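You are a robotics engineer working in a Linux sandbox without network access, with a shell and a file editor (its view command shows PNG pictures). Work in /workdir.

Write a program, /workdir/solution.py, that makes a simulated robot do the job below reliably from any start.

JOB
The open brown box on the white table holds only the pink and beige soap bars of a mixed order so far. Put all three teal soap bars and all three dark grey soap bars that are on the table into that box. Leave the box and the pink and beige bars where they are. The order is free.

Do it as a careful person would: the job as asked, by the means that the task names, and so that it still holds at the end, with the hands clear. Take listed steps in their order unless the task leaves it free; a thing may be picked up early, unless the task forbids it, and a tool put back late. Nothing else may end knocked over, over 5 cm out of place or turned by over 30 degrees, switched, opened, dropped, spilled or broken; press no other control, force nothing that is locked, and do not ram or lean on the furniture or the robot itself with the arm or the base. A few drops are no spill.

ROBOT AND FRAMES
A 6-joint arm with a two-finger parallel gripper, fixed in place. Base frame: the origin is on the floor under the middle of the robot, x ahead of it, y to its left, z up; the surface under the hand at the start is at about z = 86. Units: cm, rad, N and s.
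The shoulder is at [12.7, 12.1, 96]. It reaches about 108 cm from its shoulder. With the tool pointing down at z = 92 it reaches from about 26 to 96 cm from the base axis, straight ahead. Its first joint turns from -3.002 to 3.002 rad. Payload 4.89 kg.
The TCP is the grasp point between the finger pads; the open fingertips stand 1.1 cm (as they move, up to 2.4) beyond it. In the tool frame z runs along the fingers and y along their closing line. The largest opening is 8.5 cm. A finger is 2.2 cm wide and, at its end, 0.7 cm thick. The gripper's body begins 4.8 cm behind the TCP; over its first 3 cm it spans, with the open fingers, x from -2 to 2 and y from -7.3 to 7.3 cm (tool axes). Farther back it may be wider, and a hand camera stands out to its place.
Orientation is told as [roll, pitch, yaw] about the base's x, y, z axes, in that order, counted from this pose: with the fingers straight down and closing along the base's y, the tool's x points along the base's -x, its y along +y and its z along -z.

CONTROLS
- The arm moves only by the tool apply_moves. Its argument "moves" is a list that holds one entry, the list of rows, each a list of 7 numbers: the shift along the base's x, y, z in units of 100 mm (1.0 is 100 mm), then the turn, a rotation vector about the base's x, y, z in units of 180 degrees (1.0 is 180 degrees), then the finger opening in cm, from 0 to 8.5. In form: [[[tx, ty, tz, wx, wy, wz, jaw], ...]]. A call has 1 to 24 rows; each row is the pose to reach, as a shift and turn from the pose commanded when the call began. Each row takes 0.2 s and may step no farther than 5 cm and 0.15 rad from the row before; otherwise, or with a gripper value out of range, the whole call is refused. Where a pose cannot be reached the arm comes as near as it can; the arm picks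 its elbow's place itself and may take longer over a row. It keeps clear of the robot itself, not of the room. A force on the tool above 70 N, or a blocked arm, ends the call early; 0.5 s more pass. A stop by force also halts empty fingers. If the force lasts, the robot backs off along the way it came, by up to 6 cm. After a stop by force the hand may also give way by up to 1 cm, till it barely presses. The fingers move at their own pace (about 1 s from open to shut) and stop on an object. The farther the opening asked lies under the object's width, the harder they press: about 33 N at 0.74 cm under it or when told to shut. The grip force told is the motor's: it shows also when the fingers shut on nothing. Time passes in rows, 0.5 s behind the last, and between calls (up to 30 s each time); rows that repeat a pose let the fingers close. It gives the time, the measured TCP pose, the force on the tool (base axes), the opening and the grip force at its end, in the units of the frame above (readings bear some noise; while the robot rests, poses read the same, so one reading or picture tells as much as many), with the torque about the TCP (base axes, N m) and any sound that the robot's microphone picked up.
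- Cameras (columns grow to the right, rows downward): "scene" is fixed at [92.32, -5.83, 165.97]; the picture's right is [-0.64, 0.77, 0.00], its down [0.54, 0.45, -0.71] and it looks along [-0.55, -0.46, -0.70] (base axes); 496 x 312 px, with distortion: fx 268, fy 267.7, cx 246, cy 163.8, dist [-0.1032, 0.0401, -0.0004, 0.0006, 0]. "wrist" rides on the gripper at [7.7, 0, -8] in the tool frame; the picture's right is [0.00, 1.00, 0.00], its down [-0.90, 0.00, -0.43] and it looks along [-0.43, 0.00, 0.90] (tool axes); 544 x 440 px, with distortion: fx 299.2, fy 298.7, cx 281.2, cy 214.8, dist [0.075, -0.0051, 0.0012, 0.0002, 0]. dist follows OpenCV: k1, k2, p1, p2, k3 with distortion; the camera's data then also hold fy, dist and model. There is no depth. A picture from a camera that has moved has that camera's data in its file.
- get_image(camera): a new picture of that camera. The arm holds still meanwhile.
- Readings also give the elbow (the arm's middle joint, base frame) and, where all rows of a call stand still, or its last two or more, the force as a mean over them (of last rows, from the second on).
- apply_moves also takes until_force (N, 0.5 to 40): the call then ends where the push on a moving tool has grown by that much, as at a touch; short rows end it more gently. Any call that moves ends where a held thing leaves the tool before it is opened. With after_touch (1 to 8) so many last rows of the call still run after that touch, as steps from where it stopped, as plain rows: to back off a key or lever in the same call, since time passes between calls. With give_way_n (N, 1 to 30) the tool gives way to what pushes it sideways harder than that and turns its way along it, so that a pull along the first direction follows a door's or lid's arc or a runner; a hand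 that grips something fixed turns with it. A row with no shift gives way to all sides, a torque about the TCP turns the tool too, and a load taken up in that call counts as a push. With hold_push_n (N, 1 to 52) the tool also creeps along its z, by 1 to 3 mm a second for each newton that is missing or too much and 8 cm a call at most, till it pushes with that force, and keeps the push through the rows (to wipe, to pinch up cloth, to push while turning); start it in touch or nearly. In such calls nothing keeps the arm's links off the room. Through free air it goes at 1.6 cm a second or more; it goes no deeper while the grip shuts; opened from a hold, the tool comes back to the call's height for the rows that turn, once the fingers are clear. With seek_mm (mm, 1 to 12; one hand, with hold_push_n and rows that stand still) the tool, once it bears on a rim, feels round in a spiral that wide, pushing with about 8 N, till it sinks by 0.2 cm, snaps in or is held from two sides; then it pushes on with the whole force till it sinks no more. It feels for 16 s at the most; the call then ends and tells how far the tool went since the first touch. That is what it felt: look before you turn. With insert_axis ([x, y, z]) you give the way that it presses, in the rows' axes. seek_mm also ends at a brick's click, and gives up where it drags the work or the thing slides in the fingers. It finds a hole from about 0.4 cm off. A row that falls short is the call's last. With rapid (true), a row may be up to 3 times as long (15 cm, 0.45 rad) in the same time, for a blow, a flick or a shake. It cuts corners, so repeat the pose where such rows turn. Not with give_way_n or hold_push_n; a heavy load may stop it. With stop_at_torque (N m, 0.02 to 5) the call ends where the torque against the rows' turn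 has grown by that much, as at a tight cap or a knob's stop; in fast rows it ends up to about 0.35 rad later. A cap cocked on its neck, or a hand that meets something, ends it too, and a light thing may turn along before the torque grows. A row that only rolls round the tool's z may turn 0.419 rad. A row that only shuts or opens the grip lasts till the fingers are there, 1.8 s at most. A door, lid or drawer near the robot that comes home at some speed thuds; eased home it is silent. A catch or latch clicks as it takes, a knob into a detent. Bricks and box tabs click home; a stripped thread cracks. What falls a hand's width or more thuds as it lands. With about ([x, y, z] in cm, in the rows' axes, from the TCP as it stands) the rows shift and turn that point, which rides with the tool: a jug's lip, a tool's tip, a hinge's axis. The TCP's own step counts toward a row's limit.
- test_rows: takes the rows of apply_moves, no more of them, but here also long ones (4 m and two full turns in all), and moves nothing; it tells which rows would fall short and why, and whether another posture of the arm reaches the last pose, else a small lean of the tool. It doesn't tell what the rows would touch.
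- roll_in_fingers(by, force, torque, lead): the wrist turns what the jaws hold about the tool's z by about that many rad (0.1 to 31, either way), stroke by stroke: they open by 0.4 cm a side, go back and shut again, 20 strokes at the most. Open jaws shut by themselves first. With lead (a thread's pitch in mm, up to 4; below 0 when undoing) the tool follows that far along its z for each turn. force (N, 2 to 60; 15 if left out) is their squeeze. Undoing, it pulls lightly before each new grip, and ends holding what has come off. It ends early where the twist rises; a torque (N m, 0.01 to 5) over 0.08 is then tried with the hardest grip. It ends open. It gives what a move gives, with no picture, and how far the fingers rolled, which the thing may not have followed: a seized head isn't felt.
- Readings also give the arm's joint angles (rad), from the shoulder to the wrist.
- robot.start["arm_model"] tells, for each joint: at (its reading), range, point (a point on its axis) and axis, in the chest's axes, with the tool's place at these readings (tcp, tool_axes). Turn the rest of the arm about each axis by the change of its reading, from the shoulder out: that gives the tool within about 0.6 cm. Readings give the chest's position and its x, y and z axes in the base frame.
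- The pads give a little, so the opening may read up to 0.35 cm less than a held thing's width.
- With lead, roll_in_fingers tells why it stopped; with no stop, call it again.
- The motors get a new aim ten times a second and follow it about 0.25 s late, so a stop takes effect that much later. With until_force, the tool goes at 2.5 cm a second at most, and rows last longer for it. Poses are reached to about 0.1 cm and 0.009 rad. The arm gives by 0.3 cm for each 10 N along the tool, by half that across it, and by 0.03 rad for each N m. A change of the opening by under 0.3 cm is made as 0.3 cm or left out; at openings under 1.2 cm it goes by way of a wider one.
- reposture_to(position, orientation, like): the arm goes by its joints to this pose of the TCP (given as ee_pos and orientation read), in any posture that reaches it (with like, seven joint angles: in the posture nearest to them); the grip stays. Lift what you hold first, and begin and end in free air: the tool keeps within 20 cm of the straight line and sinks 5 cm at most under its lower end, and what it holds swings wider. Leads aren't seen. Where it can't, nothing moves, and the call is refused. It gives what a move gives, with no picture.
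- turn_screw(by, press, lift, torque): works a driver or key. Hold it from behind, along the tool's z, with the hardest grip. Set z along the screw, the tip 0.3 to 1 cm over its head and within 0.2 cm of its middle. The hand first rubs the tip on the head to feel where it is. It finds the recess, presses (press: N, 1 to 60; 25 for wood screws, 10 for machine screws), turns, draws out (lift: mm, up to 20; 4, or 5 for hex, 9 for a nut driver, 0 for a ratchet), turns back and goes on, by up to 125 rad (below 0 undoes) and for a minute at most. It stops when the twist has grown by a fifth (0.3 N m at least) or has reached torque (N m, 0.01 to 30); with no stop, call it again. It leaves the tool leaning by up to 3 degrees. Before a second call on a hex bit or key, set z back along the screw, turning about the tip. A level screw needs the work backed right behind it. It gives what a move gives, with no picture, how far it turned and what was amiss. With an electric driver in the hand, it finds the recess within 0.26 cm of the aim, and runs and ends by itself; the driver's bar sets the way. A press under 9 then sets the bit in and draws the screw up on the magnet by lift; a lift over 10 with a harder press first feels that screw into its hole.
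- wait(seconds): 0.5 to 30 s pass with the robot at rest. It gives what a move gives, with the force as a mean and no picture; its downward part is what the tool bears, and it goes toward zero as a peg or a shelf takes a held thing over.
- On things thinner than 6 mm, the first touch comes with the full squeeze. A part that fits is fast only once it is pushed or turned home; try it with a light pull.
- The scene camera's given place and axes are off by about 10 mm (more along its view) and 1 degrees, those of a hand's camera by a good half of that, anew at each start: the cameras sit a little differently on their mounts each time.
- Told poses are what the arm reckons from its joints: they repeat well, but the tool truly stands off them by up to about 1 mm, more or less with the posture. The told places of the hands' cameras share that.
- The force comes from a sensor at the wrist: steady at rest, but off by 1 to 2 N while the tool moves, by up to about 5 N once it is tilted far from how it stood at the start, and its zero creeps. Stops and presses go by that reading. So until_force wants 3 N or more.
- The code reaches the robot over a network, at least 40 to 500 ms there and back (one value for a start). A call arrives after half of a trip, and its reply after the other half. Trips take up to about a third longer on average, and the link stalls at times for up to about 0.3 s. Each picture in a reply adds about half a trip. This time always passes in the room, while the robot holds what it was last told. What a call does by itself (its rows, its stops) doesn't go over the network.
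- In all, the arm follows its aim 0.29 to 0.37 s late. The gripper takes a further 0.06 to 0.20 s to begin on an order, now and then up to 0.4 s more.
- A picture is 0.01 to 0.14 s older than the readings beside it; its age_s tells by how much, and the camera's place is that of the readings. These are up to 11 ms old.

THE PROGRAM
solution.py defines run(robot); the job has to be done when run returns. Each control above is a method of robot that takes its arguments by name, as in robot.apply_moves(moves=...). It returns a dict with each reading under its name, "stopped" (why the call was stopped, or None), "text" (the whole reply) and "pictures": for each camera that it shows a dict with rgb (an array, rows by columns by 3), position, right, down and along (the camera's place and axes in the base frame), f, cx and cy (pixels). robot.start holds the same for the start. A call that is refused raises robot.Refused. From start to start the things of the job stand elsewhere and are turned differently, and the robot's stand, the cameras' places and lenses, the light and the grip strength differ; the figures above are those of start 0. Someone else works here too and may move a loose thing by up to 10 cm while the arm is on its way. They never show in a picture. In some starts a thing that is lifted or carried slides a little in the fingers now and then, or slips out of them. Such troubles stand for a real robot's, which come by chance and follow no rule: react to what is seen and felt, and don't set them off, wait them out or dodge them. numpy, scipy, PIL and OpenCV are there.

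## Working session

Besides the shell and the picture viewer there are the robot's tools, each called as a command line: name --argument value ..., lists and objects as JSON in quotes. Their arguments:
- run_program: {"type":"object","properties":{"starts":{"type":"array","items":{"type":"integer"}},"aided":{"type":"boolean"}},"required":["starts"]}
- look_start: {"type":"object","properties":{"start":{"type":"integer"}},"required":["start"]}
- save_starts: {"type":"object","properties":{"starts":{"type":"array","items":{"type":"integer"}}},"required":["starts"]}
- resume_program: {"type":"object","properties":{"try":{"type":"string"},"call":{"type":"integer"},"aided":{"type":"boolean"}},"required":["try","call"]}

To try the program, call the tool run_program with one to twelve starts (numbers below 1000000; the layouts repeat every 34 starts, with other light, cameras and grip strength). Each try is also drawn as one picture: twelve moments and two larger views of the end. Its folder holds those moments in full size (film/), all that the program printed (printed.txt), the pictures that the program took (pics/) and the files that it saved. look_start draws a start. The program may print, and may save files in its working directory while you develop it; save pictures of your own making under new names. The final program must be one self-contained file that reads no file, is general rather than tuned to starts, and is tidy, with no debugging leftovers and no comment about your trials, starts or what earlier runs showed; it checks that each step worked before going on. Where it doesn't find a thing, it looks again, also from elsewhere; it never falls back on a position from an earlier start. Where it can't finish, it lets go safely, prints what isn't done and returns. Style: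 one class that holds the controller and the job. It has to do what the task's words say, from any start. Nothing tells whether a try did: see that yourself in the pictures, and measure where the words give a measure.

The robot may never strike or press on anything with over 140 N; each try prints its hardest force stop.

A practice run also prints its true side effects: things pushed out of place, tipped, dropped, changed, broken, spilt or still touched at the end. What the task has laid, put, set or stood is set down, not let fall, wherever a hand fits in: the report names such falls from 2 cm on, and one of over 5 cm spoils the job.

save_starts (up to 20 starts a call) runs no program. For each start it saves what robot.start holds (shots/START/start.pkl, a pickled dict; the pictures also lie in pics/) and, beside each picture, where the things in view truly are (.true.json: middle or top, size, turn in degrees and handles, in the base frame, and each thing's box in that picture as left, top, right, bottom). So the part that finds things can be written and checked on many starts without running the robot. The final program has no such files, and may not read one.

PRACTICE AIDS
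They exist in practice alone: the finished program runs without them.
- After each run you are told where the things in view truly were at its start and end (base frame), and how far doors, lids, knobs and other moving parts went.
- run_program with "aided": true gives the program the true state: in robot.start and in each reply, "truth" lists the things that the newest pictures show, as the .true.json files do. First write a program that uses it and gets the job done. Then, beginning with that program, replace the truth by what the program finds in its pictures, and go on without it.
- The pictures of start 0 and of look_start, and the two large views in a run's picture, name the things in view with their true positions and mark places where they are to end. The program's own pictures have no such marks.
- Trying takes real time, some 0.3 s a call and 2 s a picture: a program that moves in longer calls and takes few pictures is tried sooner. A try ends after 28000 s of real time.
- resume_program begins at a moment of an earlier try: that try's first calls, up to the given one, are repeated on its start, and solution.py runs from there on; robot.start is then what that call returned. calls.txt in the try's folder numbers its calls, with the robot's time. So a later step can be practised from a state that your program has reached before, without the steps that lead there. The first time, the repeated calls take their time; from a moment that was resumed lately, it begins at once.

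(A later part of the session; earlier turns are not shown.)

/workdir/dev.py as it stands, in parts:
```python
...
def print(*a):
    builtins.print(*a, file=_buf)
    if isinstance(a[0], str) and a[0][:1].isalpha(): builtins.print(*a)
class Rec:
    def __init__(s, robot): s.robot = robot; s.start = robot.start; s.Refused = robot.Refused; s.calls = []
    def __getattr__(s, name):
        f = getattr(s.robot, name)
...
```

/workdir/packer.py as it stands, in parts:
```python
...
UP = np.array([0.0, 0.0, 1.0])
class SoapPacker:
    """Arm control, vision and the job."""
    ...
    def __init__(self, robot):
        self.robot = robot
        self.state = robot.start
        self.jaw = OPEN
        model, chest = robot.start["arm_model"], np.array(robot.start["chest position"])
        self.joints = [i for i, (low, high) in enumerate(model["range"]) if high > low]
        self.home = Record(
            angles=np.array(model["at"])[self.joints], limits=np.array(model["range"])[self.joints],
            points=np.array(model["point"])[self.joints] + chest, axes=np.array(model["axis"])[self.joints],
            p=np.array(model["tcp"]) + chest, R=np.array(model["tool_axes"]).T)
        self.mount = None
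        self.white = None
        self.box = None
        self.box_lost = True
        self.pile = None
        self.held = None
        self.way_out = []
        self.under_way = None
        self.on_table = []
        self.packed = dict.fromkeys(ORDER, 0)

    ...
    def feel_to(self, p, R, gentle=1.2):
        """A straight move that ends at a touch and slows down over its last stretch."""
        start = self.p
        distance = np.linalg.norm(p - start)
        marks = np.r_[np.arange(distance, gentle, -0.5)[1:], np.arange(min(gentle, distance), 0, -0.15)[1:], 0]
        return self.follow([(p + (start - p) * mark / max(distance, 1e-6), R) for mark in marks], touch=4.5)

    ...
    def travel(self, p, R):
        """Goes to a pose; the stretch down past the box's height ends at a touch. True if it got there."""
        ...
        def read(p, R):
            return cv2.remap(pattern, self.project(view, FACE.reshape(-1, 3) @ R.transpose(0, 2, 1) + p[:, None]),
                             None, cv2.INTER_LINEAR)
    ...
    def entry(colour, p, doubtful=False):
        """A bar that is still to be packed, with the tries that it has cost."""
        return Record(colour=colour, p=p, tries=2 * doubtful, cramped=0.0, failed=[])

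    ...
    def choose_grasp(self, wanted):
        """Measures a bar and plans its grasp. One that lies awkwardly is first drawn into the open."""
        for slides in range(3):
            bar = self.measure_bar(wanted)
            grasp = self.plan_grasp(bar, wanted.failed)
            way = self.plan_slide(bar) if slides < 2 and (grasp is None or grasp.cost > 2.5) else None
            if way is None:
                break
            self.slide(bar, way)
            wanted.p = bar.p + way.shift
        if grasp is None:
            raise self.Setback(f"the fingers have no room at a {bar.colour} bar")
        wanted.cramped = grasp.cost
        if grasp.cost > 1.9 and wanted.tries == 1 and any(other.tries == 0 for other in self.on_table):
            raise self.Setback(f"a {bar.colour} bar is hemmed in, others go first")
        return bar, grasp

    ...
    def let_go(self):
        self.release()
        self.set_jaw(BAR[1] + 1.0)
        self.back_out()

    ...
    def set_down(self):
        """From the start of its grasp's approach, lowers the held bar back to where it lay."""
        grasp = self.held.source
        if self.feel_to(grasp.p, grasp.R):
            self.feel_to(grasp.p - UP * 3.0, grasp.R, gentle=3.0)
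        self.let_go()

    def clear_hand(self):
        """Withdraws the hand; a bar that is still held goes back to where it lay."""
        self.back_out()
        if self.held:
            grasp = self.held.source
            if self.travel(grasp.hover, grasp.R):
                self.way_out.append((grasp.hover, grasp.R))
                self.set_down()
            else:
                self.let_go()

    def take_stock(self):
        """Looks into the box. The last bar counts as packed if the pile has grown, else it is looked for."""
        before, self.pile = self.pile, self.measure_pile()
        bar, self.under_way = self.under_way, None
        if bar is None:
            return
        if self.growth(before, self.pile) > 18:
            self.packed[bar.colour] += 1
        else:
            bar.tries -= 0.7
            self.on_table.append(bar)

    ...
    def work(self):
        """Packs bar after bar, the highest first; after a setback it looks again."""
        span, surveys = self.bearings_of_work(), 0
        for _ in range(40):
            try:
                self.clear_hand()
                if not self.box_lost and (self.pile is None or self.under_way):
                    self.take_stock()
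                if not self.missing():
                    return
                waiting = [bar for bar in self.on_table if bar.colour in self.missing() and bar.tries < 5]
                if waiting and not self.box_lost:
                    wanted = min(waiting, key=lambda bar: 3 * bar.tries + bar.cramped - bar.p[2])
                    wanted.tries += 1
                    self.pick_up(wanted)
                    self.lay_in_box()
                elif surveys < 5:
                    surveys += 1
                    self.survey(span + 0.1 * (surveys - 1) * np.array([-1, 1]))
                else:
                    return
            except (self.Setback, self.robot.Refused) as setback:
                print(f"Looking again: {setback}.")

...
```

View /workdir/runs/011_start18/film.png

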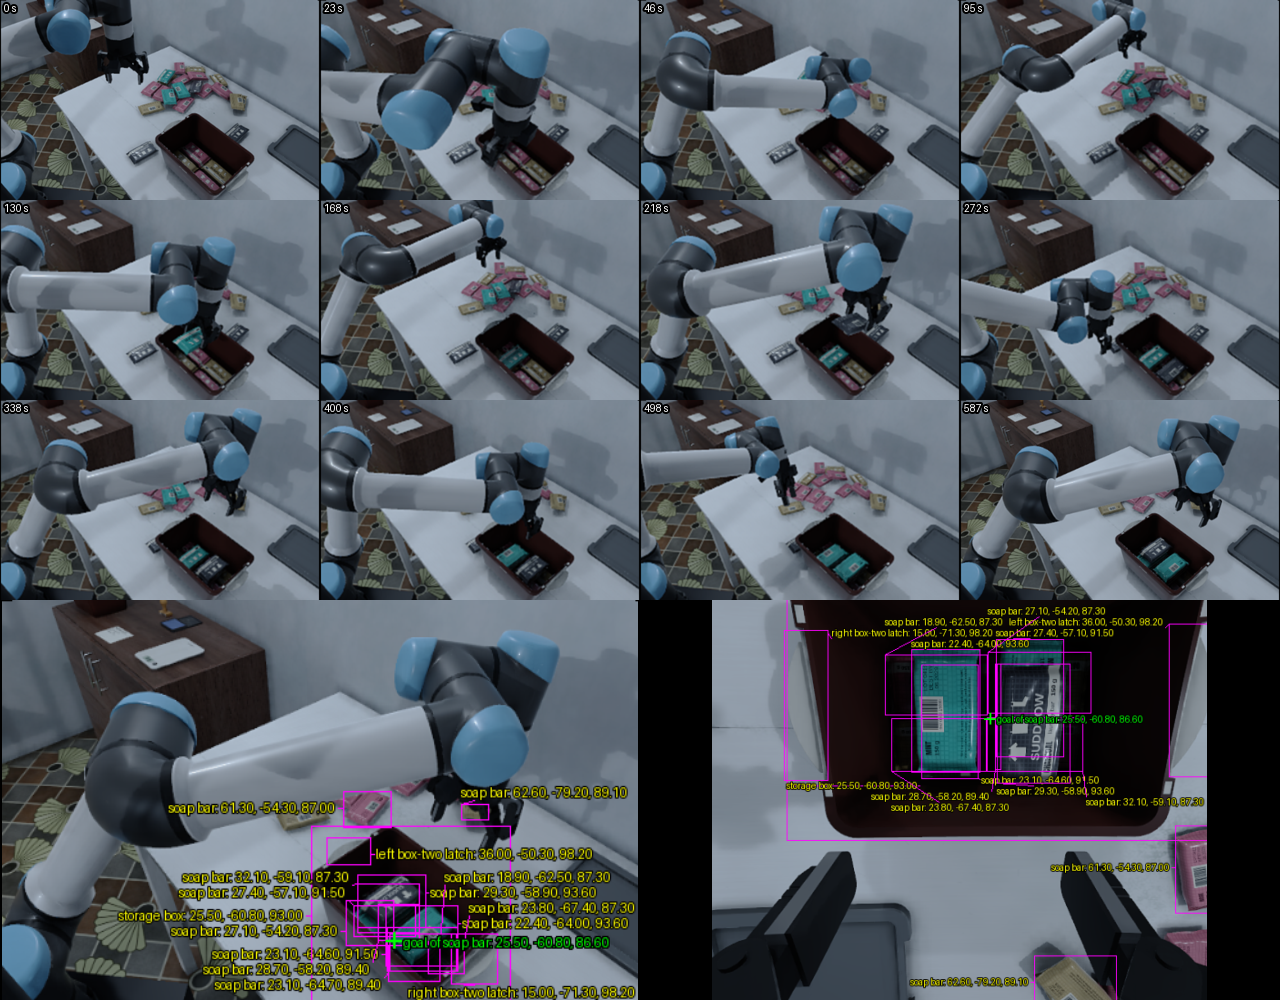

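```bash
cd /workdir && python - <<'EOF'
s=open('packer.py').read()
def rep(a,b,n=1):
    global s
    assert s.count(a)==n,(s.count(a),a)
    s=s.replace(a,b)
rep('''        """A bar that is still to be packed, with the tries that it has cost."""
        return Record(colour=colour, p=p, tries=2 * doubtful, cramped=0.0, failed=[])''',
'''        """A bar that is still to be packed, with the tries that it has cost and how long it should wait."""
        return Record(colour=colour, p=p, tries=2 * doubtful, delay=0.0, failed=[])''')
rep("wanted.cramped = grasp.cost","wanted.delay = grasp.cost")
rep("bar.cramped","bar.delay")
rep('''            bar.tries -= 0.7
''','''            bar.delay = -6.0  # it may have fallen on others, so it goes next
''')
rep('''        """From the start of its grasp's approach, lowers the held bar back to where it lay."""
        grasp = self.held.source
        if self.feel_to(grasp.p, grasp.R):
            self.feel_to(grasp.p - UP * 3.0, grasp.R, gentle=3.0)
        self.let_go()
''','''        """From the start of its grasp's approach, lowers the held bar back to where it lay."""
        if self.feel_to(self.held.source.p, self.R):
            self.feel_to(self.p - UP * 4.0, self.R, gentle=4.0)
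        self.let_go()
''')
rep('''            if self.travel(grasp.hover, grasp.R):
                self.way_out.append((grasp.hover, grasp.R))
                self.set_down()
            else:
                self.let_go()
''','''            self.travel(grasp.hover, grasp.R)
            self.way_out.append((self.p, self.R))
            self.set_down()
''')
rep('''        self.robot = robot
''','''        self.robot = robot
        self.troubles = self.Setback, robot.Refused, ValueError, IndexError, cv2.error
''')
rep("except (self.Setback, self.robot.Refused) as setback:","except self.troubles as setback:",2)
open('packer.py','w').write(s)
d=open('dev.py').read()
d=d.replace("    if isinstance(a[0], str) and a[0][:1].isalpha(): builtins.print(*a)","    if isinstance(a[0], str) and a[0][:1].isalpha(): builtins.print(*a)\n    import sys\n    e = sys.exc_info()[1]\n    if e is not None and not isinstance(e, SoapPacker.Setback): builtins.print(traceback.format_exc()); builtins.print(traceback.format_exc(), file=_buf)")
open('dev.py','w').write(d)
EOF
cat packer.py dev.py > solution.py; python -c "import solution"
```

```text
(no output)
```

run_program --starts '[0,1,2,6,7,9,10,11,13,14,15,16]' --aided true

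```text
start 0: the program ran to its end; ended at 662 s after 388 calls; force stops 0; side effects: none; picture: runs/012_start0/film.png
truly, at the start (base frame, cm): 
truly, at the end (base frame, cm): soap bar middle [25.0, -54.5, 91.5], turned -46.0 degrees; storage box middle [21.9, -57.3, 93.0], turned -135.0 degrees; soap bar middle [19.6, -60.8, 91.5], turned 135.0 degrees; soap bar middle [19.9, -61.0, 93.6], turned -46.0 degrees; soap bar middle [25.0, -54.3, 93.6], turned -45.0 degrees; soap bar middle [24.9, -54.2, 89.4], turned 134.0 degrees; right box-two latch middle [11.4, -67.8, 98.2], turned to 170.0 degrees (shut 0.0, open 170.0); left box-two latch middle [32.4, -46.8, 98.2], turned to 170.0 degrees (shut 0.0, open 170.0); soap bar middle [20.2, -63.9, 87.3], turned -135.0 degrees; soap bar middle [28.5, -55.6, 87.3], turned -135.0 degrees; soap bar middle [15.3, -59.0, 87.3], turned -135.0 degrees; soap bar middle [23.6, -50.7, 87.3], turned -135.0 degrees; soap bar middle [59.0, -75.7, 89.1], turned 178.0 degrees; soap bar middle [57.7, -50.7, 87.0], turned 151.0 degrees
truly, parts that move: left box-two latch turns from 0 (shut) to 170 (open) degrees: 170 at the start, 170 to 170 on the way, 170 at the end; right box-two latch turns from 0 (shut) to 170 (open) degrees: 170 at the start, 170 to 170 on the way, 170 at the end
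Looking again: a teal bar is hemmed in, others go first.
Looking again: a teal bar is hemmed in, others go first.
Done: all teal and dark grey bars lie in the box.
cpu 98

start 1: the program ran to its end; ended at 577 s after 342 calls; force stops 0; side effects: none; picture: runs/012_start1/film.png
truly, at the start (base frame, cm): soap bar middle [35.6, -71.8, 87.0], turned -72.0 degrees; storage box middle [14.9, -57.3, 93.0], turned -135.0 degrees; soap bar middle [20.6, -30.6, 87.0], turned -66.0 degrees; soap bar middle [52.7, -43.4, 89.1], turned -167.0 degrees; soap bar middle [58.3, -48.9, 89.1], turned 23.0 degrees; soap bar middle [69.5, -41.1, 89.1], turned 160.0 degrees; soap bar middle [62.3, -56.8, 88.6], turned 167.0 degrees; left box-two latch middle [25.4, -46.8, 98.2], turned to 170.0 degrees (shut 0.0, open 170.0); soap bar middle [16.5, -50.7, 87.3], turned -135.0 degrees; right box-two latch middle [4.4, -67.8, 98.2], turned to 170.0 degrees (shut 0.0, open 170.0); soap bar middle [21.5, -55.6, 87.3], turned -135.0 degrees; soap bar middle [8.3, -59.0, 87.3], turned -135.0 degrees; soap bar middle [13.2, -63.9, 87.3], turned -135.0 degrees
truly, at the end (base frame, cm): soap bar middle [18.9, -55.5, 93.6], turned -45.0 degrees; storage box middle [14.9, -57.3, 93.0], turned -135.0 degrees; soap bar middle [11.8, -60.2, 93.6], turned -45.0 degrees; soap bar middle [12.8, -61.0, 89.4], turned 135.0 degrees; soap bar middle [16.7, -53.8, 89.4], turned -44.0 degrees; soap bar middle [18.6, -54.9, 91.5], turned 136.0 degrees; soap bar middle [10.3, -58.6, 91.5], turned -45.0 degrees; right box-two latch middle [4.4, -67.8, 98.2], turned to 170.0 degrees (shut 0.0, open 170.0); left box-two latch middle [25.4, -46.8, 98.2], turned to 170.0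 degrees (shut 0.0, open 170.0); soap bar middle [13.2, -63.9, 87.3], turned -135.0 degrees; soap bar middle [21.5, -55.6, 87.3], turned -135.0 degrees; soap bar middle [8.3, -59.0, 87.3], turned -135.0 degrees; soap bar middle [16.5, -50.7, 87.3], turned -135.0 degrees; soap bar middle [52.0, -75.7, 89.1], turned 178.0 degrees; soap bar middle [50.7, -50.7, 87.0], turned 151.0 degrees
truly, parts that move: left box-two latch turns from 0 (shut) to 170 (open) degrees: 170 at the start, 170 to 170 on the way, 170 at the end; right box-two latch turns from 0 (shut) to 170 (open) degrees: 170 at the start, 170 to 170 on the way, 170 at the end
Looking again: a dark grey bar has been moved.
Done: all teal and dark grey bars lie in the box.
cpu 90

start 2: the program ran to its end; ended at 566 s after 362 calls; force stops 0; side effects: none; picture: runs/012_start2/film.png
truly, at the start (base frame, cm): soap bar middle [38.2, -82.6, 87.0], turned 152.0 degrees; storage box middle [21.9, -64.3, 93.0], turned -135.0 degrees; soap bar middle [33.1, -38.3, 87.0], turned -150.0 degrees; soap bar middle [59.8, -50.5, 89.1], turned -167.0 degrees; soap bar middle [65.4, -56.0, 89.1], turned 23.0 degrees; soap bar middle [76.6, -48.1, 89.1], turned 160.0 degrees; soap bar middle [69.4, -63.8, 88.6], turned 167.0 degrees
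truly, at the end (base frame, cm): soap bar middle [19.8, -68.0, 91.5], turned 135.0 degrees; storage box middle [21.9, -64.3, 93.0], turned -135.0 degrees; soap bar middle [19.3, -67.0, 93.6], turned 135.0 degrees; soap bar middle [24.9, -61.5, 91.5], turned 136.0 degrees; soap bar middle [24.2, -60.6, 93.6], turned -46.0 degrees; soap bar middle [25.6, -62.1, 89.4], turned 135.0 degrees; soap bar middle [19.2, -67.6, 89.4], turned 135.0 degrees; right box-two latch middle [11.4, -74.8, 98.2], turned to 170.0 degrees (shut 0.0, open 170.0); left box-two latch middle [32.4, -53.8, 98.2], turned to 170.0 degrees (shut 0.0, open 170.0); soap bar middle [20.2, -70.9, 87.3], turned -135.0 degrees; soap bar middle [28.5, -62.7, 87.3], turned -135.0 degrees; soap bar middle [15.3, -66.0, 87.3], turned -135.0 degrees; soap bar middle [23.6, -57.7, 87.3], turned -135.0 degrees; soap bar middle [59.0, -82.7, 89.1], turned 178.0 degrees; soap bar middle [57.7, -57.8, 87.0], turned 151.0 degrees
truly, parts that move: left box-two latch turns from 0 (shut) to 170 (open) degrees: 170 at the start, 170 to 170 on the way, 170 at the end; right box-two latch turns from 0 (shut) to 170 (open) degrees: 170 at the start, 170 to 170 on the way, 170 at the end
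Looking again: a teal bar is hemmed in, others go first.
Looking again: a teal bar is hemmed in, others go first.
Looking again: a dark grey bar has been moved.
Done: all teal and dark grey bars lie in the box.
cpu 103

start 6: the program ran to its end; ended at 619 s after 331 calls; force stops 0; side effects: none; picture: runs/012_start6/film.png
truly, at the start (base frame, cm): soap bar middle [34.2, -72.8, 87.0], turned -29.0 degrees; storage box middle [14.9, -57.3, 93.0], turned -135.0 degrees; soap bar middle [24.6, -31.4, 87.0], turned 71.0 degrees; soap bar middle [52.7, -43.4, 89.1], turned -167.0 degrees; soap bar middle [58.3, -48.9, 89.1], turned 23.0 degrees; soap bar middle [69.5, -41.1, 89.1], turned 160.0 degrees; soap bar middle [62.3, -56.8, 88.6], turned 167.0 degrees; right box-two latch middle [4.4, -67.8, 98.2], turned to 170.0 degrees (shut 0.0, open 170.0); left box-two latch middle [25.4, -46.8, 98.2], turned to 170.0 degrees (shut 0.0, open 170.0); soap bar middle [8.3, -59.0, 87.3], turned -135.0 degrees; soap bar middle [16.5, -50.7, 87.3], turned -135.0 degrees; soap bar middle [13.2, -63.9, 87.3], turned -135.0 degrees; soap bar middle [21.5, -55.6, 87.3], turned -135.0 degrees
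truly, at the end (base frame, cm): soap bar middle [18.6, -54.9, 91.5], turned -45.0 degrees; storage box middle [14.9, -57.3, 93.0], turned -135.0 degrees; soap bar middle [12.9, -61.1, 91.5], turned 136.0 degrees; soap bar middle [12.0, -60.2, 93.6], turned 136.0 degrees; soap bar middle [18.2, -53.7, 93.6], turned -44.0 degrees; soap bar middle [18.3, -54.7, 89.4], turned 135.0 degrees; right box-two latch middle [4.4, -67.8, 98.2], turned to 170.0 degrees (shut 0.0, open 170.0); left box-two latch middle [25.4, -46.8, 98.2], turned to 170.0 degrees (shut 0.0, open 170.0); soap bar middle [13.2, -63.9, 87.3], turned -135.0 degrees; soap bar middle [21.5, -55.6, 87.3], turned -135.0 degrees; soap bar middle [8.3, -59.0, 87.3], turned -135.0 degrees; soap bar middle [16.5, -50.7, 87.3], turned -135.0 degrees; soap bar middle [52.0, -75.7, 89.1], turned 178.0 degrees; soap bar middle [50.7, -50.7, 87.0], turned 151.0 degrees
truly, parts that move: right box-two latch turns from 0 (shut) to 170 (open) degrees: 170 at the start, 170 to 170 on the way, 170 at the end; left box-two latch turns from 0 (shut) to 170 (open) degrees: 170 at the start, 170 to 170 on the way, 170 at the end
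Looking again: a teal bar is hemmed in, others go first.
Looking again: a teal bar is hemmed in, others go first.
Done: all teal and dark grey bars lie in the box.
cpu 93

start 7: the program ran to its end; ended at 616 s after 334 calls; force stops 0; side effects: none; picture: runs/012_start7/film.png
truly, at the start (base frame, cm): soap bar middle [35.4, -76.3, 87.0], turned -43.0 degrees; storage box middle [21.9, -57.3, 93.0], turned -135.0 degrees; soap bar middle [32.7, -34.9, 87.0], turned -167.0 degrees; soap bar middle [59.8, -43.4, 89.1], turned -167.0 degrees; soap bar middle [65.4, -48.9, 89.1], turned 23.0 degrees; soap bar middle [76.6, -41.1, 89.1], turned 160.0 degrees; soap bar middle [69.4, -56.8, 88.6], turned 167.0 degrees; right box-two latch middle [11.4, -67.8, 98.2], turned to 170.0 degrees (shut 0.0, open 170.0); left box-two latch middle [32.4, -46.8, 98.2], turned to 170.0 degrees (shut 0.0, open 170.0); soap bar middle [15.3, -59.0, 87.3], turned -135.0 degrees; soap bar middle [23.6, -50.7, 87.3], turned -135.0 degrees; soap bar middle [20.2, -63.9, 87.3], turned -135.0 degrees; soap bar middle [28.5, -55.6, 87.3], turned -135.0 degrees
truly, at the end (base frame, cm): soap bar middle [25.1, -54.2, 91.5], turned -46.0 degrees; storage box middle [21.9, -57.3, 93.0], turned -135.0 degrees; soap bar middle [19.0, -60.2, 93.6], turned 136.0 degrees; soap bar middle [24.8, -54.3, 93.6], turned -44.0 degrees; soap bar middle [25.4, -54.7, 89.4], turned 135.0 degrees; right box-two latch middle [11.4, -67.8, 98.2], turned to 170.0 degrees (shut 0.0, open 170.0); left box-two latch middle [32.4, -46.8, 98.2], turned to 170.0 degrees (shut 0.0, open 170.0); soap bar middle [20.3, -63.9, 87.3], turned -135.0 degrees; soap bar middle [28.5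, -55.6, 87.3], turned -135.0 degrees; soap bar middle [15.3, -59.0, 87.3], turned -135.0 degrees; soap bar middle [23.6, -50.7, 87.3], turned -135.0 degrees; soap bar middle [59.0, -75.7, 89.1], turned 178.0 degrees; soap bar middle [57.7, -50.7, 87.0], turned 151.0 degrees
truly, parts that move: right box-two latch turns from 0 (shut) to 170 (open) degrees: 170 at the start, 170 to 170 on the way, 170 at the end; left box-two latch turns from 0 (shut) to 170 (open) degrees: 170 at the start, 170 to 170 on the way, 170 at the end
Looking again: a teal bar is hemmed in, others go first.
Looking again: a teal bar is hemmed in, others go first.
Done: all teal and dark grey bars lie in the box.
cpu 90

start 9: the program ran to its end; ended at 531 s after 330 calls; force stops 0; side effects: none; picture: runs/012_start9/film.png
truly, at the start (base frame, cm): soap bar middle [39.2, -74.5, 87.0], turned -12.0 degrees; storage box middle [18.4, -60.8, 93.0], turned -135.0 degrees; soap bar middle [30.1, -36.9, 87.0], turned -151.0 degrees; soap bar middle [56.3, -47.0, 89.1], turned -167.0 degrees; soap bar middle [61.9, -52.4, 89.1], turned 23.0 degrees; soap bar middle [73.0, -44.6, 89.1], turned 160.0 degrees; soap bar middle [65.9, -60.3, 88.6], turned 167.0 degrees; left box-two latch middle [28.9, -50.3, 98.2], turned to 170.0 degrees (shut 0.0, open 170.0); right box-two latch middle [7.9, -71.3, 98.2], turned to 170.0 degrees (shut 0.0, open 170.0); soap bar middle [20.1, -54.2, 87.3], turned -135.0 degrees; soap bar middle [11.8, -62.5, 87.3], turned -135.0 degrees; soap bar middle [25.0, -59.1, 87.3], turned -135.0 degrees; soap bar middle [16.7, -67.4, 87.3], turned -135.0 degrees
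truly, at the end (base frame, cm): soap bar middle [14.6, -62.9, 91.5], turned -45.0 degrees; storage box middle [18.4, -60.8, 93.0], turned -135.0 degrees; soap bar middle [21.5, -57.8, 93.6], turned 136.0 degrees; soap bar middle [16.3, -64.4, 89.4], turned 135.0 degrees; soap bar middle [15.4, -64.0, 93.6], turned 135.0 degrees; soap bar middle [21.3, -57.9, 89.4], turned 135.0 degrees; soap bar middle [21.6, -58.0, 91.5], turned 135.0 degrees; right box-two latch middle [7.9, -71.3, 98.2], turned to 170.0 degrees (shut 0.0, open 170.0); left box-two latch middle [28.9, -50.3, 98.2], turned to 170.0 degrees (shut 0.0, open 170.0); soap bar middle [16.7, -67.4, 87.3], turned -135.0 degrees; soap bar middle [25.0, -59.1, 87.3], turned -135.0 degrees; soap bar middle [11.8, -62.5, 87.3], turned -135.0 degrees; soap bar middle [20.1, -54.2, 87.3], turned -135.0 degrees; soap bar middle [55.5, -79.2, 89.1], turned 178.0 degrees; soap bar middle [54.2, -54.3, 87.0], turned 151.0 degrees
truly, parts that move: left box-two latch turns from 0 (shut) to 170 (open) degrees: 170 at the start, 170 to 170 on the way, 170 at the end; right box-two latch turns from 0 (shut) to 170 (open) degrees: 170 at the start, 170 to 170 on the way, 170 at the end
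Looking again: a teal bar is hemmed in, others go first.
Done: all teal and dark grey bars lie in the box.
cpu 86

start 10: the program ran to its end; ended at 615 s after 335 calls; force stops 0; side effects: none; picture: runs/012_start10/film.png
truly, at the start (base frame, cm): soap bar middle [39.5, -71.4, 87.0], turned 27.0 degrees; storage box middle [25.5, -53.7, 93.0], turned -135.0 degrees; soap bar middle [29.6, -29.1, 87.0], turned -62.0 degrees; soap bar middle [63.3, -39.9, 89.1], turned -167.0 degrees; soap bar middle [68.9, -45.4, 89.1], turned 23.0 degrees; soap bar middle [80.1, -37.5, 89.1], turned 160.0 degrees; soap bar middle [72.9, -53.2, 88.6], turned 167.0 degrees; left box-two latch middle [36.0, -43.2, 98.2], turned to 170.0 degrees (shut 0.0, open 170.0); soap bar middle [27.1, -47.1, 87.3], turned -135.0 degrees; right box-two latch middle [15.0, -64.2, 98.2], turned to 170.0 degrees (shut 0.0, open 170.0); soap bar middle [32.1, -52.1, 87.3], turned -135.0 degrees; soap bar middle [18.9, -55.4, 87.3], turned -135.0 degrees; soap bar middle [23.8, -60.3, 87.3], turned -135.0 degrees
truly, at the end (base frame, cm): soap bar middle [28.9, -51.6, 91.5], turned 134.0 degrees; storage box middle [25.5, -53.7, 93.0], turned -135.0 degrees; soap bar middle [21.2, -55.7, 91.5], turned 135.0 degrees; soap bar middle [28.6, -50.8, 93.6], turned 135.0 degrees; soap bar middle [22.1, -56.8, 93.6], turned -45.0 degrees; soap bar middle [22.7, -56.7, 89.4], turned 135.0 degrees; soap bar middle [28.6, -50.8, 89.4], turned 134.0 degrees; right box-two latch middle [15.0, -64.2, 98.2], turned to 170.0 degrees (shut 0.0, open 170.0); left box-two latch middle [36.0, -43.2, 98.2], turned to 170.0 degrees (shut 0.0, open 170.0); soap bar middle [23.8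, -60.3, 87.3], turned -135.0 degrees; soap bar middle [32.1, -52.1, 87.3], turned -135.0 degrees; soap bar middle [18.9, -55.4, 87.3], turned -135.0 degrees; soap bar middle [27.1, -47.1, 87.3], turned -135.0 degrees; soap bar middle [62.6, -72.1, 89.1], turned 178.0 degrees; soap bar middle [61.3, -47.2, 87.0], turned 151.0 degrees
truly, parts that move: left box-two latch turns from 0 (shut) to 170 (open) degrees: 170 at the start, 170 to 170 on the way, 170 at the end; right box-two latch turns from 0 (shut) to 170 (open) degrees: 170 at the start, 170 to 170 on the way, 170 at the end
Looking again: a teal bar is hemmed in, others go first.
Looking again: a teal bar is hemmed in, others go first.
Done: all teal and dark grey bars lie in the box.
cpu 92

start 11: the program ran to its end; ended at 581 s after 336 calls; force stops 0; side effects: none; picture: runs/012_start11/film.png
truly, at the start (base frame, cm): soap bar middle [39.3, -75.6, 87.0], turned 125.0 degrees; storage box middle [21.9, -57.3, 93.0], turned -135.0 degrees; soap bar middle [37.5, -33.9, 87.0], turned -141.0 degrees; soap bar middle [59.8, -43.4, 89.1], turned -167.0 degrees; soap bar middle [65.4, -48.9, 89.1], turned 23.0 degrees; soap bar middle [76.6, -41.1, 89.1], turned 160.0 degrees; soap bar middle [69.4, -56.8, 88.6], turned 167.0 degrees; left box-two latch middle [32.4, -46.8, 98.2], turned to 170.0 degrees (shut 0.0, open 170.0); soap bar middle [23.6, -50.7, 87.3], turned -135.0 degrees; soap bar middle [28.5, -55.6, 87.3], turned -135.0 degrees; soap bar middle [15.3, -59.0, 87.3], turned -135.0 degrees
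truly, at the end (base frame, cm): soap bar middle [25.7, -55.0, 91.5], turned 136.0 degrees; storage box middle [21.9, -57.3, 93.0], turned -135.0 degrees; soap bar middle [18.9, -60.3, 91.5], turned 136.0 degrees; soap bar middle [25.2, -53.8, 93.6], turned 135.0 degrees; soap bar middle [18.8, -60.3, 93.6], turned -45.0 degrees; soap bar middle [24.8, -54.3, 89.4], turned 136.0 degrees; soap bar middle [19.5, -60.9, 89.4], turned 135.0 degrees; right box-two latch middle [11.4, -67.8, 98.2], turned to 170.0 degrees (shut 0.0, open 170.0); left box-two latch middle [32.4, -46.8, 98.2], turned to 170.0 degrees (shut 0.0, open 170.0); soap bar middle [20.2, -63.9, 87.3], turned -135.0 degrees; soap bar middle [28.5, -55.6, 87.3], turned -135.0 degrees; soap bar middle [15.3, -59.0, 87.3], turned -135.0 degrees; soap bar middle [23.6, -50.7, 87.3], turned -135.0 degrees; soap bar middle [59.0, -75.7, 89.1], turned 178.0 degrees; soap bar middle [57.7, -50.7, 87.0], turned 151.0 degrees
truly, parts that move: left box-two latch turns from 0 (shut) to 170 (open) degrees: 170 at the start, 170 to 170 on the way, 170 at the end; right box-two latch turns from 0 (shut) to 170 (open) degrees: 170 at the start, 170 to 170 on the way, 170 at the end
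Looking again: a teal bar is hemmed in, others go first.
Looking again: a teal bar is hemmed in, others go first.
Done: all teal and dark grey bars lie in the box.
cpu 92

start 13: the program ran to its end; ended at 728 s after 354 calls; force stops 0; side effects: none; picture: runs/012_start13/film.png
truly, at the start (base frame, cm): soap bar middle [37.4, -68.4, 87.0], turned -100.0 degrees; storage box middle [21.9, -50.2, 93.0], turned -135.0 degrees; soap bar middle [26.9, -21.7, 87.0], turned 116.0 degrees; soap bar middle [59.8, -36.4, 89.1], turned -167.0 degrees; soap bar middle [65.4, -41.8, 89.1], turned 23.0 degrees; soap bar middle [76.6, -34.0, 89.1], turned 160.0 degrees; soap bar middle [69.4, -49.7, 88.6], turned 167.0 degrees; left box-two latch middle [32.4, -39.7, 98.2], turned to 170.0 degrees (shut 0.0, open 170.0); right box-two latch middle [11.4, -60.7, 98.2], turned to 170.0 degrees (shut 0.0, open 170.0); soap bar middle [23.6, -43.6, 87.3], turned -135.0 degrees; soap bar middle [15.3, -51.9, 87.3], turned -135.0 degrees; soap bar middle [28.5, -48.5, 87.3], turned -135.0 degrees; soap bar middle [20.2, -56.8, 87.3], turned -135.0 degrees
truly, at the end (base frame, cm): soap bar middle [18.9, -53.2, 93.6], turned -45.0 degrees; storage box middle [21.9, -50.2, 93.0], turned -135.0 degrees; soap bar middle [25.7, -48.0, 91.5], turned 136.0 degrees; soap bar middle [20.2, -54.3, 91.5], turned 136.0 degrees; soap bar middle [24.8, -47.1, 93.6], turned -44.0 degrees; soap bar middle [24.2, -46.5, 89.4], turned 135.0 degrees; right box-two latch middle [11.4, -60.7, 98.2], turned to 170.0 degrees (shut 0.0, open 170.0); left box-two latch middle [32.4, -39.7, 98.2], turned to 170.0 degrees (shut 0.0, open 170.0); soap bar middle [20.2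, -56.8, 87.3], turned -135.0 degrees; soap bar middle [28.5, -48.5, 87.3], turned -135.0 degrees; soap bar middle [15.3, -51.9, 87.3], turned -135.0 degrees; soap bar middle [23.6, -43.6, 87.3], turned -135.0 degrees; soap bar middle [59.0, -68.6, 89.1], turned 178.0 degrees; soap bar middle [57.7, -43.7, 87.0], turned 151.0 degrees
truly, parts that move: left box-two latch turns from 0 (shut) to 170 (open) degrees: 170 at the start, 170 to 170 on the way, 170 at the end; right box-two latch turns from 0 (shut) to 170 (open) degrees: 170 at the start, 170 to 170 on the way, 170 at the end
Looking again: a teal bar is hemmed in, others go first.
Looking again: a teal bar is hemmed in, others go first.
Looking again: a dark grey bar has been moved.
Done: all teal and dark grey bars lie in the box.
cpu 99

start 14: the program ran to its end; ended at 612 s after 359 calls; force stops 0; side effects: none; picture: runs/012_start14/film.png
truly, at the start (base frame, cm): 
truly, at the end (base frame, cm): soap bar middle [25.7, -47.9, 91.5], turned -45.0 degrees; storage box middle [21.9, -50.2, 93.0], turned -135.0 degrees; soap bar middle [18.5, -52.8, 91.5], turned -46.0 degrees; soap bar middle [24.7, -47.0, 93.6], turned 135.0 degrees; soap bar middle [18.5, -53.4, 93.6], turned -44.0 degrees; soap bar middle [25.0, -47.3, 89.4], turned 134.0 degrees; soap bar middle [19.0, -53.1, 89.4], turned 135.0 degrees; right box-two latch middle [11.4, -60.7, 98.2], turned to 170.0 degrees (shut 0.0, open 170.0); left box-two latch middle [32.4, -39.7, 98.2], turned to 170.0 degrees (shut 0.0, open 170.0); soap bar middle [20.2, -56.8, 87.3], turned -135.0 degrees; soap bar middle [28.5, -48.5, 87.3], turned -135.0 degrees; soap bar middle [15.3, -51.9, 87.3], turned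 -135.0 degrees; soap bar middle [23.6, -43.6, 87.3], turned -135.0 degrees; soap bar middle [59.0, -68.6, 89.1], turned 178.0 degrees; soap bar middle [57.7, -43.7, 87.0], turned 151.0 degrees
truly, parts that move: left box-two latch turns from 0 (shut) to 170 (open) degrees: 170 at the start, 170 to 170 on the way, 170 at the end; right box-two latch turns from 0 (shut) to 170 (open) degrees: 170 at the start, 170 to 170 on the way, 170 at the end
Looking again: a teal bar is hemmed in, others go first.
Looking again: a teal bar is hemmed in, others go first.
Looking again: the bar has slipped out of the fingers.
Done: all teal and dark grey bars lie in the box.
cpu 102

start 15: the program ran to its end; ended at 676 s after 354 calls; force stops 0; side effects: none; picture: runs/012_start15/film.png
truly, at the start (base frame, cm): soap bar middle [42.9, -69.4, 87.0], turned -161.0 degrees; storage box middle [21.9, -57.3, 93.0], turned -135.0 degrees; soap bar middle [20.5, -33.9, 87.0], turned -163.0 degrees; soap bar middle [59.8, -43.4, 89.1], turned -167.0 degrees; soap bar middle [65.4, -48.9, 89.1], turned 23.0 degrees; soap bar middle [76.6, -41.1, 89.1], turned 160.0 degrees; soap bar middle [69.4, -56.8, 88.6], turned 167.0 degrees; right box-two latch middle [11.4, -67.8, 98.2], turned to 170.0 degrees (shut 0.0, open 170.0); soap bar middle [15.3, -59.0, 87.3], turned -135.0 degrees; left box-two latch middle [32.4, -46.8, 98.2], turned to 170.0 degrees (shut 0.0, open 170.0); soap bar middle [23.6, -50.7, 87.3], turned -135.0 degrees; soap bar middle [20.2, -63.9, 87.3], turned -135.0 degrees; soap bar middle [28.5, -55.6, 87.3], turned -135.0 degrees
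truly, at the end (base frame, cm): soap bar middle [19.7, -60.9, 93.6], turned 135.0 degrees; storage box middle [21.9, -57.3, 93.0], turned -135.0 degrees; soap bar middle [25.7, -55.0, 91.5], turned 136.0 degrees; soap bar middle [24.9, -55.0, 89.4], turned 135.0 degrees; soap bar middle [24.8, -53.8, 93.6], turned 135.0 degrees; soap bar middle [18.8, -59.9, 91.5], turned 135.0 degrees; right box-two latch middle [11.4, -67.8, 98.2], turned to 170.0 degrees (shut 0.0, open 170.0); left box-two latch middle [32.4, -46.8, 98.2], turned to 170.0 degrees (shut 0.0, open 170.0); soap bar middle [20.2, -63.9, 87.3], turned -135.0 degrees; soap bar middle [28.5, -55.6, 87.3], turned -135.0 degrees; soap bar middle [15.3, -59.0, 87.3], turned -135.0 degrees; soap bar middle [23.6, -50.7, 87.3], turned -135.0 degrees; soap bar middle [59.0, -75.7, 89.1], turned 178.0 degrees; soap bar middle [57.7, -50.7, 87.0], turned 151.0 degrees
truly, parts that move: right box-two latch turns from 0 (shut) to 170 (open) degrees: 170 at the start, 170 to 170 on the way, 170 at the end; left box-two latch turns from 0 (shut) to 170 (open) degrees: 170 at the start, 170 to 170 on the way, 170 at the end
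Looking again: a teal bar is hemmed in, others go first.
Done: all teal and dark grey bars lie in the box.
cpu 91

start 16: the program ran to its end; ended at 567 s after 338 calls; force stops 0; side effects: none; picture: runs/012_start16/film.png
truly, at the start (base frame, cm): soap bar middle [35.3, -72.8, 87.0], turned 125.0 degrees; storage box middle [14.9, -57.3, 93.0], turned -135.0 degrees; soap bar middle [16.8, -30.3, 87.0], turned 72.0 degrees; soap bar middle [52.7, -43.4, 89.1], turned -167.0 degrees; soap bar middle [58.3, -48.9, 89.1], turned 23.0 degrees; soap bar middle [69.5, -41.1, 89.1], turned 160.0 degrees; soap bar middle [62.3, -56.8, 88.6], turned 167.0 degrees; left box-two latch middle [25.4, -46.8, 98.2], turned to 170.0 degrees (shut 0.0, open 170.0); right box-two latch middle [4.4, -67.8, 98.2], turned to 170.0 degrees (shut 0.0, open 170.0); soap bar middle [16.5, -50.7, 87.3], turned -135.0 degrees; soap bar middle [8.3, -59.0, 87.3], turned -135.0 degrees; soap bar middle [21.5, -55.6, 87.3], turned -135.0 degrees; soap bar middle [13.2, -63.9, 87.3], turned -135.0 degrees
truly, at the end (base frame, cm): soap bar middle [18.2, -55.1, 91.5], turned 134.0 degrees; storage box middle [14.9, -57.3, 93.0], turned -135.0 degrees; soap bar middle [12.7, -61.5, 91.5], turned 134.0 degrees; soap bar middle [17.7, -54.5, 93.6], turned 135.0 degrees; soap bar middle [10.4, -59.7, 93.6], turned 136.0 degrees; soap bar middle [11.7, -60.4, 89.4], turned 135.0 degrees; soap bar middle [18.7, -55.3, 89.4], turned 135.0 degrees; right box-two latch middle [4.4, -67.8, 98.2], turned to 170.0 degrees (shut 0.0, open 170.0); left box-two latch middle [25.4, -46.8, 98.2], turned to 170.0 degrees (shut 0.0, open 170.0); soap bar middle [13.2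, -63.9, 87.3], turned -135.0 degrees; soap bar middle [21.5, -55.6, 87.3], turned -135.0 degrees; soap bar middle [8.3, -59.0, 87.3], turned -135.0 degrees; soap bar middle [16.5, -50.7, 87.3], turned -135.0 degrees; soap bar middle [52.0, -75.7, 89.1], turned 178.0 degrees; soap bar middle [50.7, -50.7, 87.0], turned 151.0 degrees
truly, parts that move: left box-two latch turns from 0 (shut) to 170 (open) degrees: 170 at the start, 170 to 170 on the way, 170 at the end; right box-two latch turns from 0 (shut) to 170 (open) degrees: 170 at the start, 170 to 170 on the way, 170 at the end
Looking again: a teal bar is hemmed in, others go first.
Looking again: a teal bar is hemmed in, others go first.
Done: all teal and dark grey bars lie in the box.
cpu 94
```

```bash
cd /workdir; grep -h "SLIDE\|no slide" runs/012_*/dev.txt; echo; for d in runs/012_*; do echo $d $(grep "GRASP" $d/dev.txt | sed -E 's/.*GRASP (teal|dark) .*cost ([0-9.]+) gap.*/\1:\2/' | tr '\n' ' '); done; echo; grep -h "match hand" runs/012_*/dev.txt | awk '{print $NF}' | sort -n | head -20 | tr '\n' ' '; echo;  grep -h "match  " runs/012_*/dev.txt | awk '{print $NF}' | sort -n | head -20 | tr '\n' ' '; echo; grep -h "box 4" runs/012_*/dev.txt | awk '{print $NF}' | sort -n | head -10 | tr '\n' ' '; echo; grep -h growth runs/012_*/dev.txt | awk '{print $NF}' | sort -n | head -10 | tr '\n' ' '; echo; grep -h "stopped\|out of reach\|sound" runs/012_*/dev.txt | grep -v "touch'" | cut -c1-250; grep -B8 -A22 "slipped" runs/012_start14/dev.txt | cut -c1-200
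```

```text
[211 296s] SLIDE [ 0.37 -0.64  3.77] rpy [-0.01 -0.29 -2.01] shift [0. 5. 0.] cost 0.84 0.8s
[65 98s] no slide 0.7s
[80 109s] no slide 0.6s
[258 455s] SLIDE [0.   0.38 3.69] rpy [ 0.   -0.13 -1.27] shift [0. 3. 0.] cost 0.31 0.7s
[274 497s] no slide 0.7s
[125 184s] no slide 0.7s
[125 170s] no slide 0.7s
[121 206s] no slide 0.6s
[63 103s] no slide 0.6s
[125 206s] no slide 0.7s
[108 165s] no slide 0.7s

runs/012_start0 teal:0.19 teal:2.03 teal:2.43 dark:1.32 dark:2.77 dark:0.06 dark:0.25 teal:1.45 teal:1.06
runs/012_start1 teal:1.84 teal:0.51 teal:0.07 dark:0.10 dark:0.15 dark:0.28 dark:0.62
runs/012_start10 teal:2.61 teal:2.23 teal:0.17 dark:1.31 dark:0.18 dark:0.10 teal:0.61 teal:0.89
runs/012_start11 teal:2.34 teal:2.06 teal:0.18 dark:1.68 dark:0.25 dark:0.55 teal:1.02 teal:0.85
runs/012_start13 teal:0.18 teal:2.48 teal:2.22 dark:1.28 dark:0.26 dark:0.08 teal:1.46 dark:0.36 teal:0.08
runs/012_start14 teal:1.94 teal:2.95 teal:0.17 dark:0.99 dark:0.15 dark:0.46 teal:1.01 teal:1.05 teal:1.57
runs/012_start15 teal:0.19 teal:2.49 teal:1.85 dark:1.18 dark:1.63 dark:5.18 dark:3.32 teal:0.70
runs/012_start16 teal:0.19 teal:2.03 teal:3.11 dark:1.41 dark:0.16 dark:0.31 teal:1.02 teal:0.87
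runs/012_start2 teal:2.02 teal:0.21 teal:2.63 dark:1.23 dark:0.35 dark:0.52 teal:1.16 dark:0.34 teal:0.61
runs/012_start6 teal:0.19 teal:2.11 teal:3.43 dark:1.46 dark:0.26 dark:0.11 teal:1.02 teal:1.08
runs/012_start7 teal:3.39 teal:0.18 teal:2.69 dark:1.38 dark:0.38 dark:0.42 teal:1.02 teal:0.08
runs/012_start9 teal:0.19 teal:3.98 teal:1.70 dark:1.11 dark:0.54 dark:0.25 teal:0.48

0.36 0.37 0.39 0.40 0.47 0.48 0.48 0.49 0.49 0.51 0.51 0.51 0.51 0.52 0.52 0.52 0.52 0.52 0.52 0.54 
0.14 0.33 0.35 0.50 0.50 0.51 0.52 0.52 0.54 0.55 0.56 0.56 0.58 0.59 0.60 0.61 0.61 0.62 0.63 0.63 
0.59 0.62 0.64 0.70 0.72 0.74 0.75 0.76 0.84 0.87 
6.9 60.6 62.2 62.7 63.8 67.0 67.0 67.6 71.6 72.8 
   [35] t=36.3 [4.57, -48.23, 120.0] [-0.3, -0.7, 0.0] 8.53 ["out of reach, approached as far as the arm can: row 1 (row 1: the arm would meet the robot's body; short by 0.6 cm and 0.017 rad)"]
   [259] t=438.7 [13.31, -35.34, 106.02] [-0.5, 0.0, -0.7] 8.53 ["out of reach, approached as far as the arm can: row 1 (row 1: the arm would meet the robot's body; short by 0.9 cm and 0.0 rad)"]
   [33] t=38.4 [5.88, -48.25, 120.01] [0.9, 0.6, -1.2] 8.51 ["out of reach, approached as far as the arm can: row 2 (row 2: the arm would meet the robot's body; short by 0.3 cm and 0.0 rad)"]
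   [266] t=454.6 [56.57, -36.97, 96.24] [0.4, 0.7, 0.3] 4.84 ['stopped in row 5: the held thing left the tool; the commanded pose is now the measured one']
   [272] t=496.6 [13.38, -36.59, 105.99] [-0.3, 0.3, -0.4] 8.51 ["out of reach, approached as far as the arm can: row 1 (row 1: the arm would meet the robot's body; short by 1.8 cm and 0.0 rad)"]
   [33] t=34.7 [2.17, -48.01, 120.01] [1.2, 0.0, 0.9] 8.5 ["out of reach, approached as far as the arm can: row 2 (row 2: the arm would meet the robot's body; short by 3.6 cm and 0.07 rad)"]
   [21] t=23.6 [3.06, -49.29, 119.95] [0.2, -0.9, 0.1] 8.52 ["out of reach, approached as far as the arm can: row 8 (row 8: the arm would meet the robot's body; short by 0.4 cm and 0.052 rad)"]
   [33] t=41.3 [3.23, -48.04, 119.96] [1.3, -0.9, -0.2] 8.52 ["out of reach, approached as far as the arm can: row 2 (row 2: the arm would meet the robot's body; short by 1.9 cm and 0.035 rad)"]
[257 432s]   bar teal [ 59.96 -36.17  89.16] rpy [ 0. -0. 12.] s=0.97 own=0.82 con=1.99
[257 432s]   bar teal [ 65.47 -41.58  89.14] rpy [ 0. -0. 21.] s=0.88 own=0.84 con=1.73
[257 432s] MEASURED teal [ 59.96 -36.17  89.16] rpy [ 0. -0. 13.] s=0.97 own=0.82 con=1.99
[258 432s] GRASP teal [ 56.5 -37.   90.2] in bar [-3.5  -0.    1.05] rpy [ 0.   -0.    0.23] open 8.40 bite 0.85 cost 1.01 gap 9.8  1.5s
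[261 446s] match  [0.05 0.   0.   0.   0.   0.  ] 0.72
[263 450s] match  [ 0.03  0.    0.    0.    0.   -0.01] 0.51
[264 453s] jaw 4.8 [56.53, -36.94, 90.25] 6.12 38.8 [0.4, 0.0, 1.0]
   [266] t=454.6 [56.57, -36.97, 96.24] [0.4, 0.7, 0.3] 4.84 ['stopped in row 5: the held thing left the tool; the commanded pose is now the measured one']
Looking again: the bar has slipped out of the fingers.
[275 466s] box 4 [ 21.98 -50.14] 44.5 score 1.63
[275 466s] growth 6.9
[283 478s]   bar teal [ 59.44 -35.95  89.18] rpy [ 0. -0. 13.] s=1.01 own=0.83 con=2.15
[283 478s]   bar teal [ 65.42 -41.57  89.17] rpy [ 0. -0. 22.] s=0.91 own=0.84 con=1.87
[283 478s] MEASURED teal [ 59.44 -35.95  89.18] rpy [ 0. -0. 14.] s=1.01 own=0.83 con=2.15
[286 478s] GRASP teal [ 56.  -36.5  90.2] in bar [-3.5   0.27  1.05] rpy [ 0.   -0.    0.24] open 7.85 bite 0.85 cost 1.05 gap 9.4  1.4s
[289 491s] match  [ 0.07  0.    0.    0.    0.   -0.01] 0.72
[291 496s] match  [0.05 0.05 0.   0.   0.   0.  ] 0.50
[292 498s] jaw 4.8 [55.9, -36.57, 90.26] 6.08 38.5 [0.0, 0.3, 1.2]
[295 500s] match hand [-0.05 -0.03  0.    0.    0.    0.  ] 0.99
[296 503s] LAY [ 4.23  3.66 94.77] [ 0.   -0.01 -0.79] gap 1.56 cost 6.63
[298 508s] match hand [-0.05  0.05 -0.15  0.   -0.03  0.  ] 0.60
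[300 510s] match hand [ 0.07  0.03 -0.08  0.    0.    0.  ] 0.52
[302 512s] match hand [ 0.03 -0.02  0.    0.    0.    0.  ] 0.52
[304 514s] match hand [ 0.    0.    0.    0.    0.   -0.01] 0.59
[304 514s] box 4 [ 21.98 -50.14] 44.5 score 1.05
[304 514s] LAY [ 4.15  3.67 95.1 ] [-0.    0.02 -0.79] gap 1.65 cost 6.63
   [308] t=528.6 [22.32, -44.62, 94.79] [1.0, -0.2, 1.6] 6.08 ['stopped in row 13: touch']
[309 530s] jaw 7.1 [22.32, -44.63, 94.79] 7.12 0.1 [1.0, 0.4, 1.0]
[318 540s] box 4 [ 21.98 -50.14] 44.5 score 1.64
[318 540s] growth 136.4
[326 552s]   bar teal [ 65.49 -41.61  89.21] rpy [ 0. -0. 22.] s=0.98 own=0.84 con=1.88
```

```bash
cd /workdir && cat > t11.py <<'EOF'
import pickle,sys,glob,numpy as np
# touches outside the box, in-hand moves
for d in sorted(glob.glob('runs/%s_*'%sys.argv[1])):
    for l in open(d+'/dev.txt'):
        if 'match hand' in l:
            m=np.array(l[l.index('hand')+6:l.rindex(']')].split(),float)
            if abs(m[0])>0.4 or abs(m[2])>0.35 or abs(m[4])>0.08: print(d,l.strip())
        if 'match  ' in l:
            m=np.array(l[l.index('match')+8:l.rindex(']')].split(),float)
            if np.abs(m[:2]).max()>0.25 or float(l.split()[-1])<0.5: print(d,l.strip())
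        if 'touch' in l and ' 6.0' not in l and ' 6.1' not in l: print(d,l.strip())
EOF
python t11.py 012
```

```text
runs/012_start0 [217] t=331.8 [33.74, -36.9, 90.78] [-0.6, 0.1, 2.5] 1.52 ['stopped in row 20: touch']
runs/012_start1 [251 427s] match  [ 0.33  0.72 -0.04  0.    0.    0.02] 0.33
runs/012_start13 [176 358s] match  [ 0.37  0.55  0.    0.    0.   -0.02] 0.14
runs/012_start14 [102 158s] match hand [-0.15  0.02 -0.9   0.    0.    0.  ] 0.85
runs/012_start14 [339 582s] match hand [ 0.1   0.05  0.    0.   -0.16  0.02] 0.40
runs/012_start14 [341 584s] match hand [ 0.1  -0.05  0.    0.    0.52 -0.01] 0.36
runs/012_start14 [343 586s] match hand [-0.22 -0.05  0.34  0.    0.48 -0.02] 0.39
runs/012_start14 [345 588s] match hand [ 0.08  0.07  0.    0.   -0.15  0.02] 0.37
runs/012_start15 [263] t=479.4 [20.44, -33.58, 90.65] [0.3, 0.4, 0.8] 1.52 ['stopped in row 20: touch']
runs/012_start2 [181] t=271.6 [33.16, -38.34, 89.1] [0.0, 0.2, 1.2] 8.52 ['stopped in row 14: touch']
runs/012_start2 [182 272s] match  [-0.65  1.1   0.    0.    0.    0.01] 0.35
runs/012_start2 [341 532s] match hand [-0.18  0.05 -0.11  0.   -0.09  0.02] 0.49
runs/012_start6 [78 141s] match hand [-0.1  -0.02 -0.52  0.    0.    0.  ] 0.94
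```

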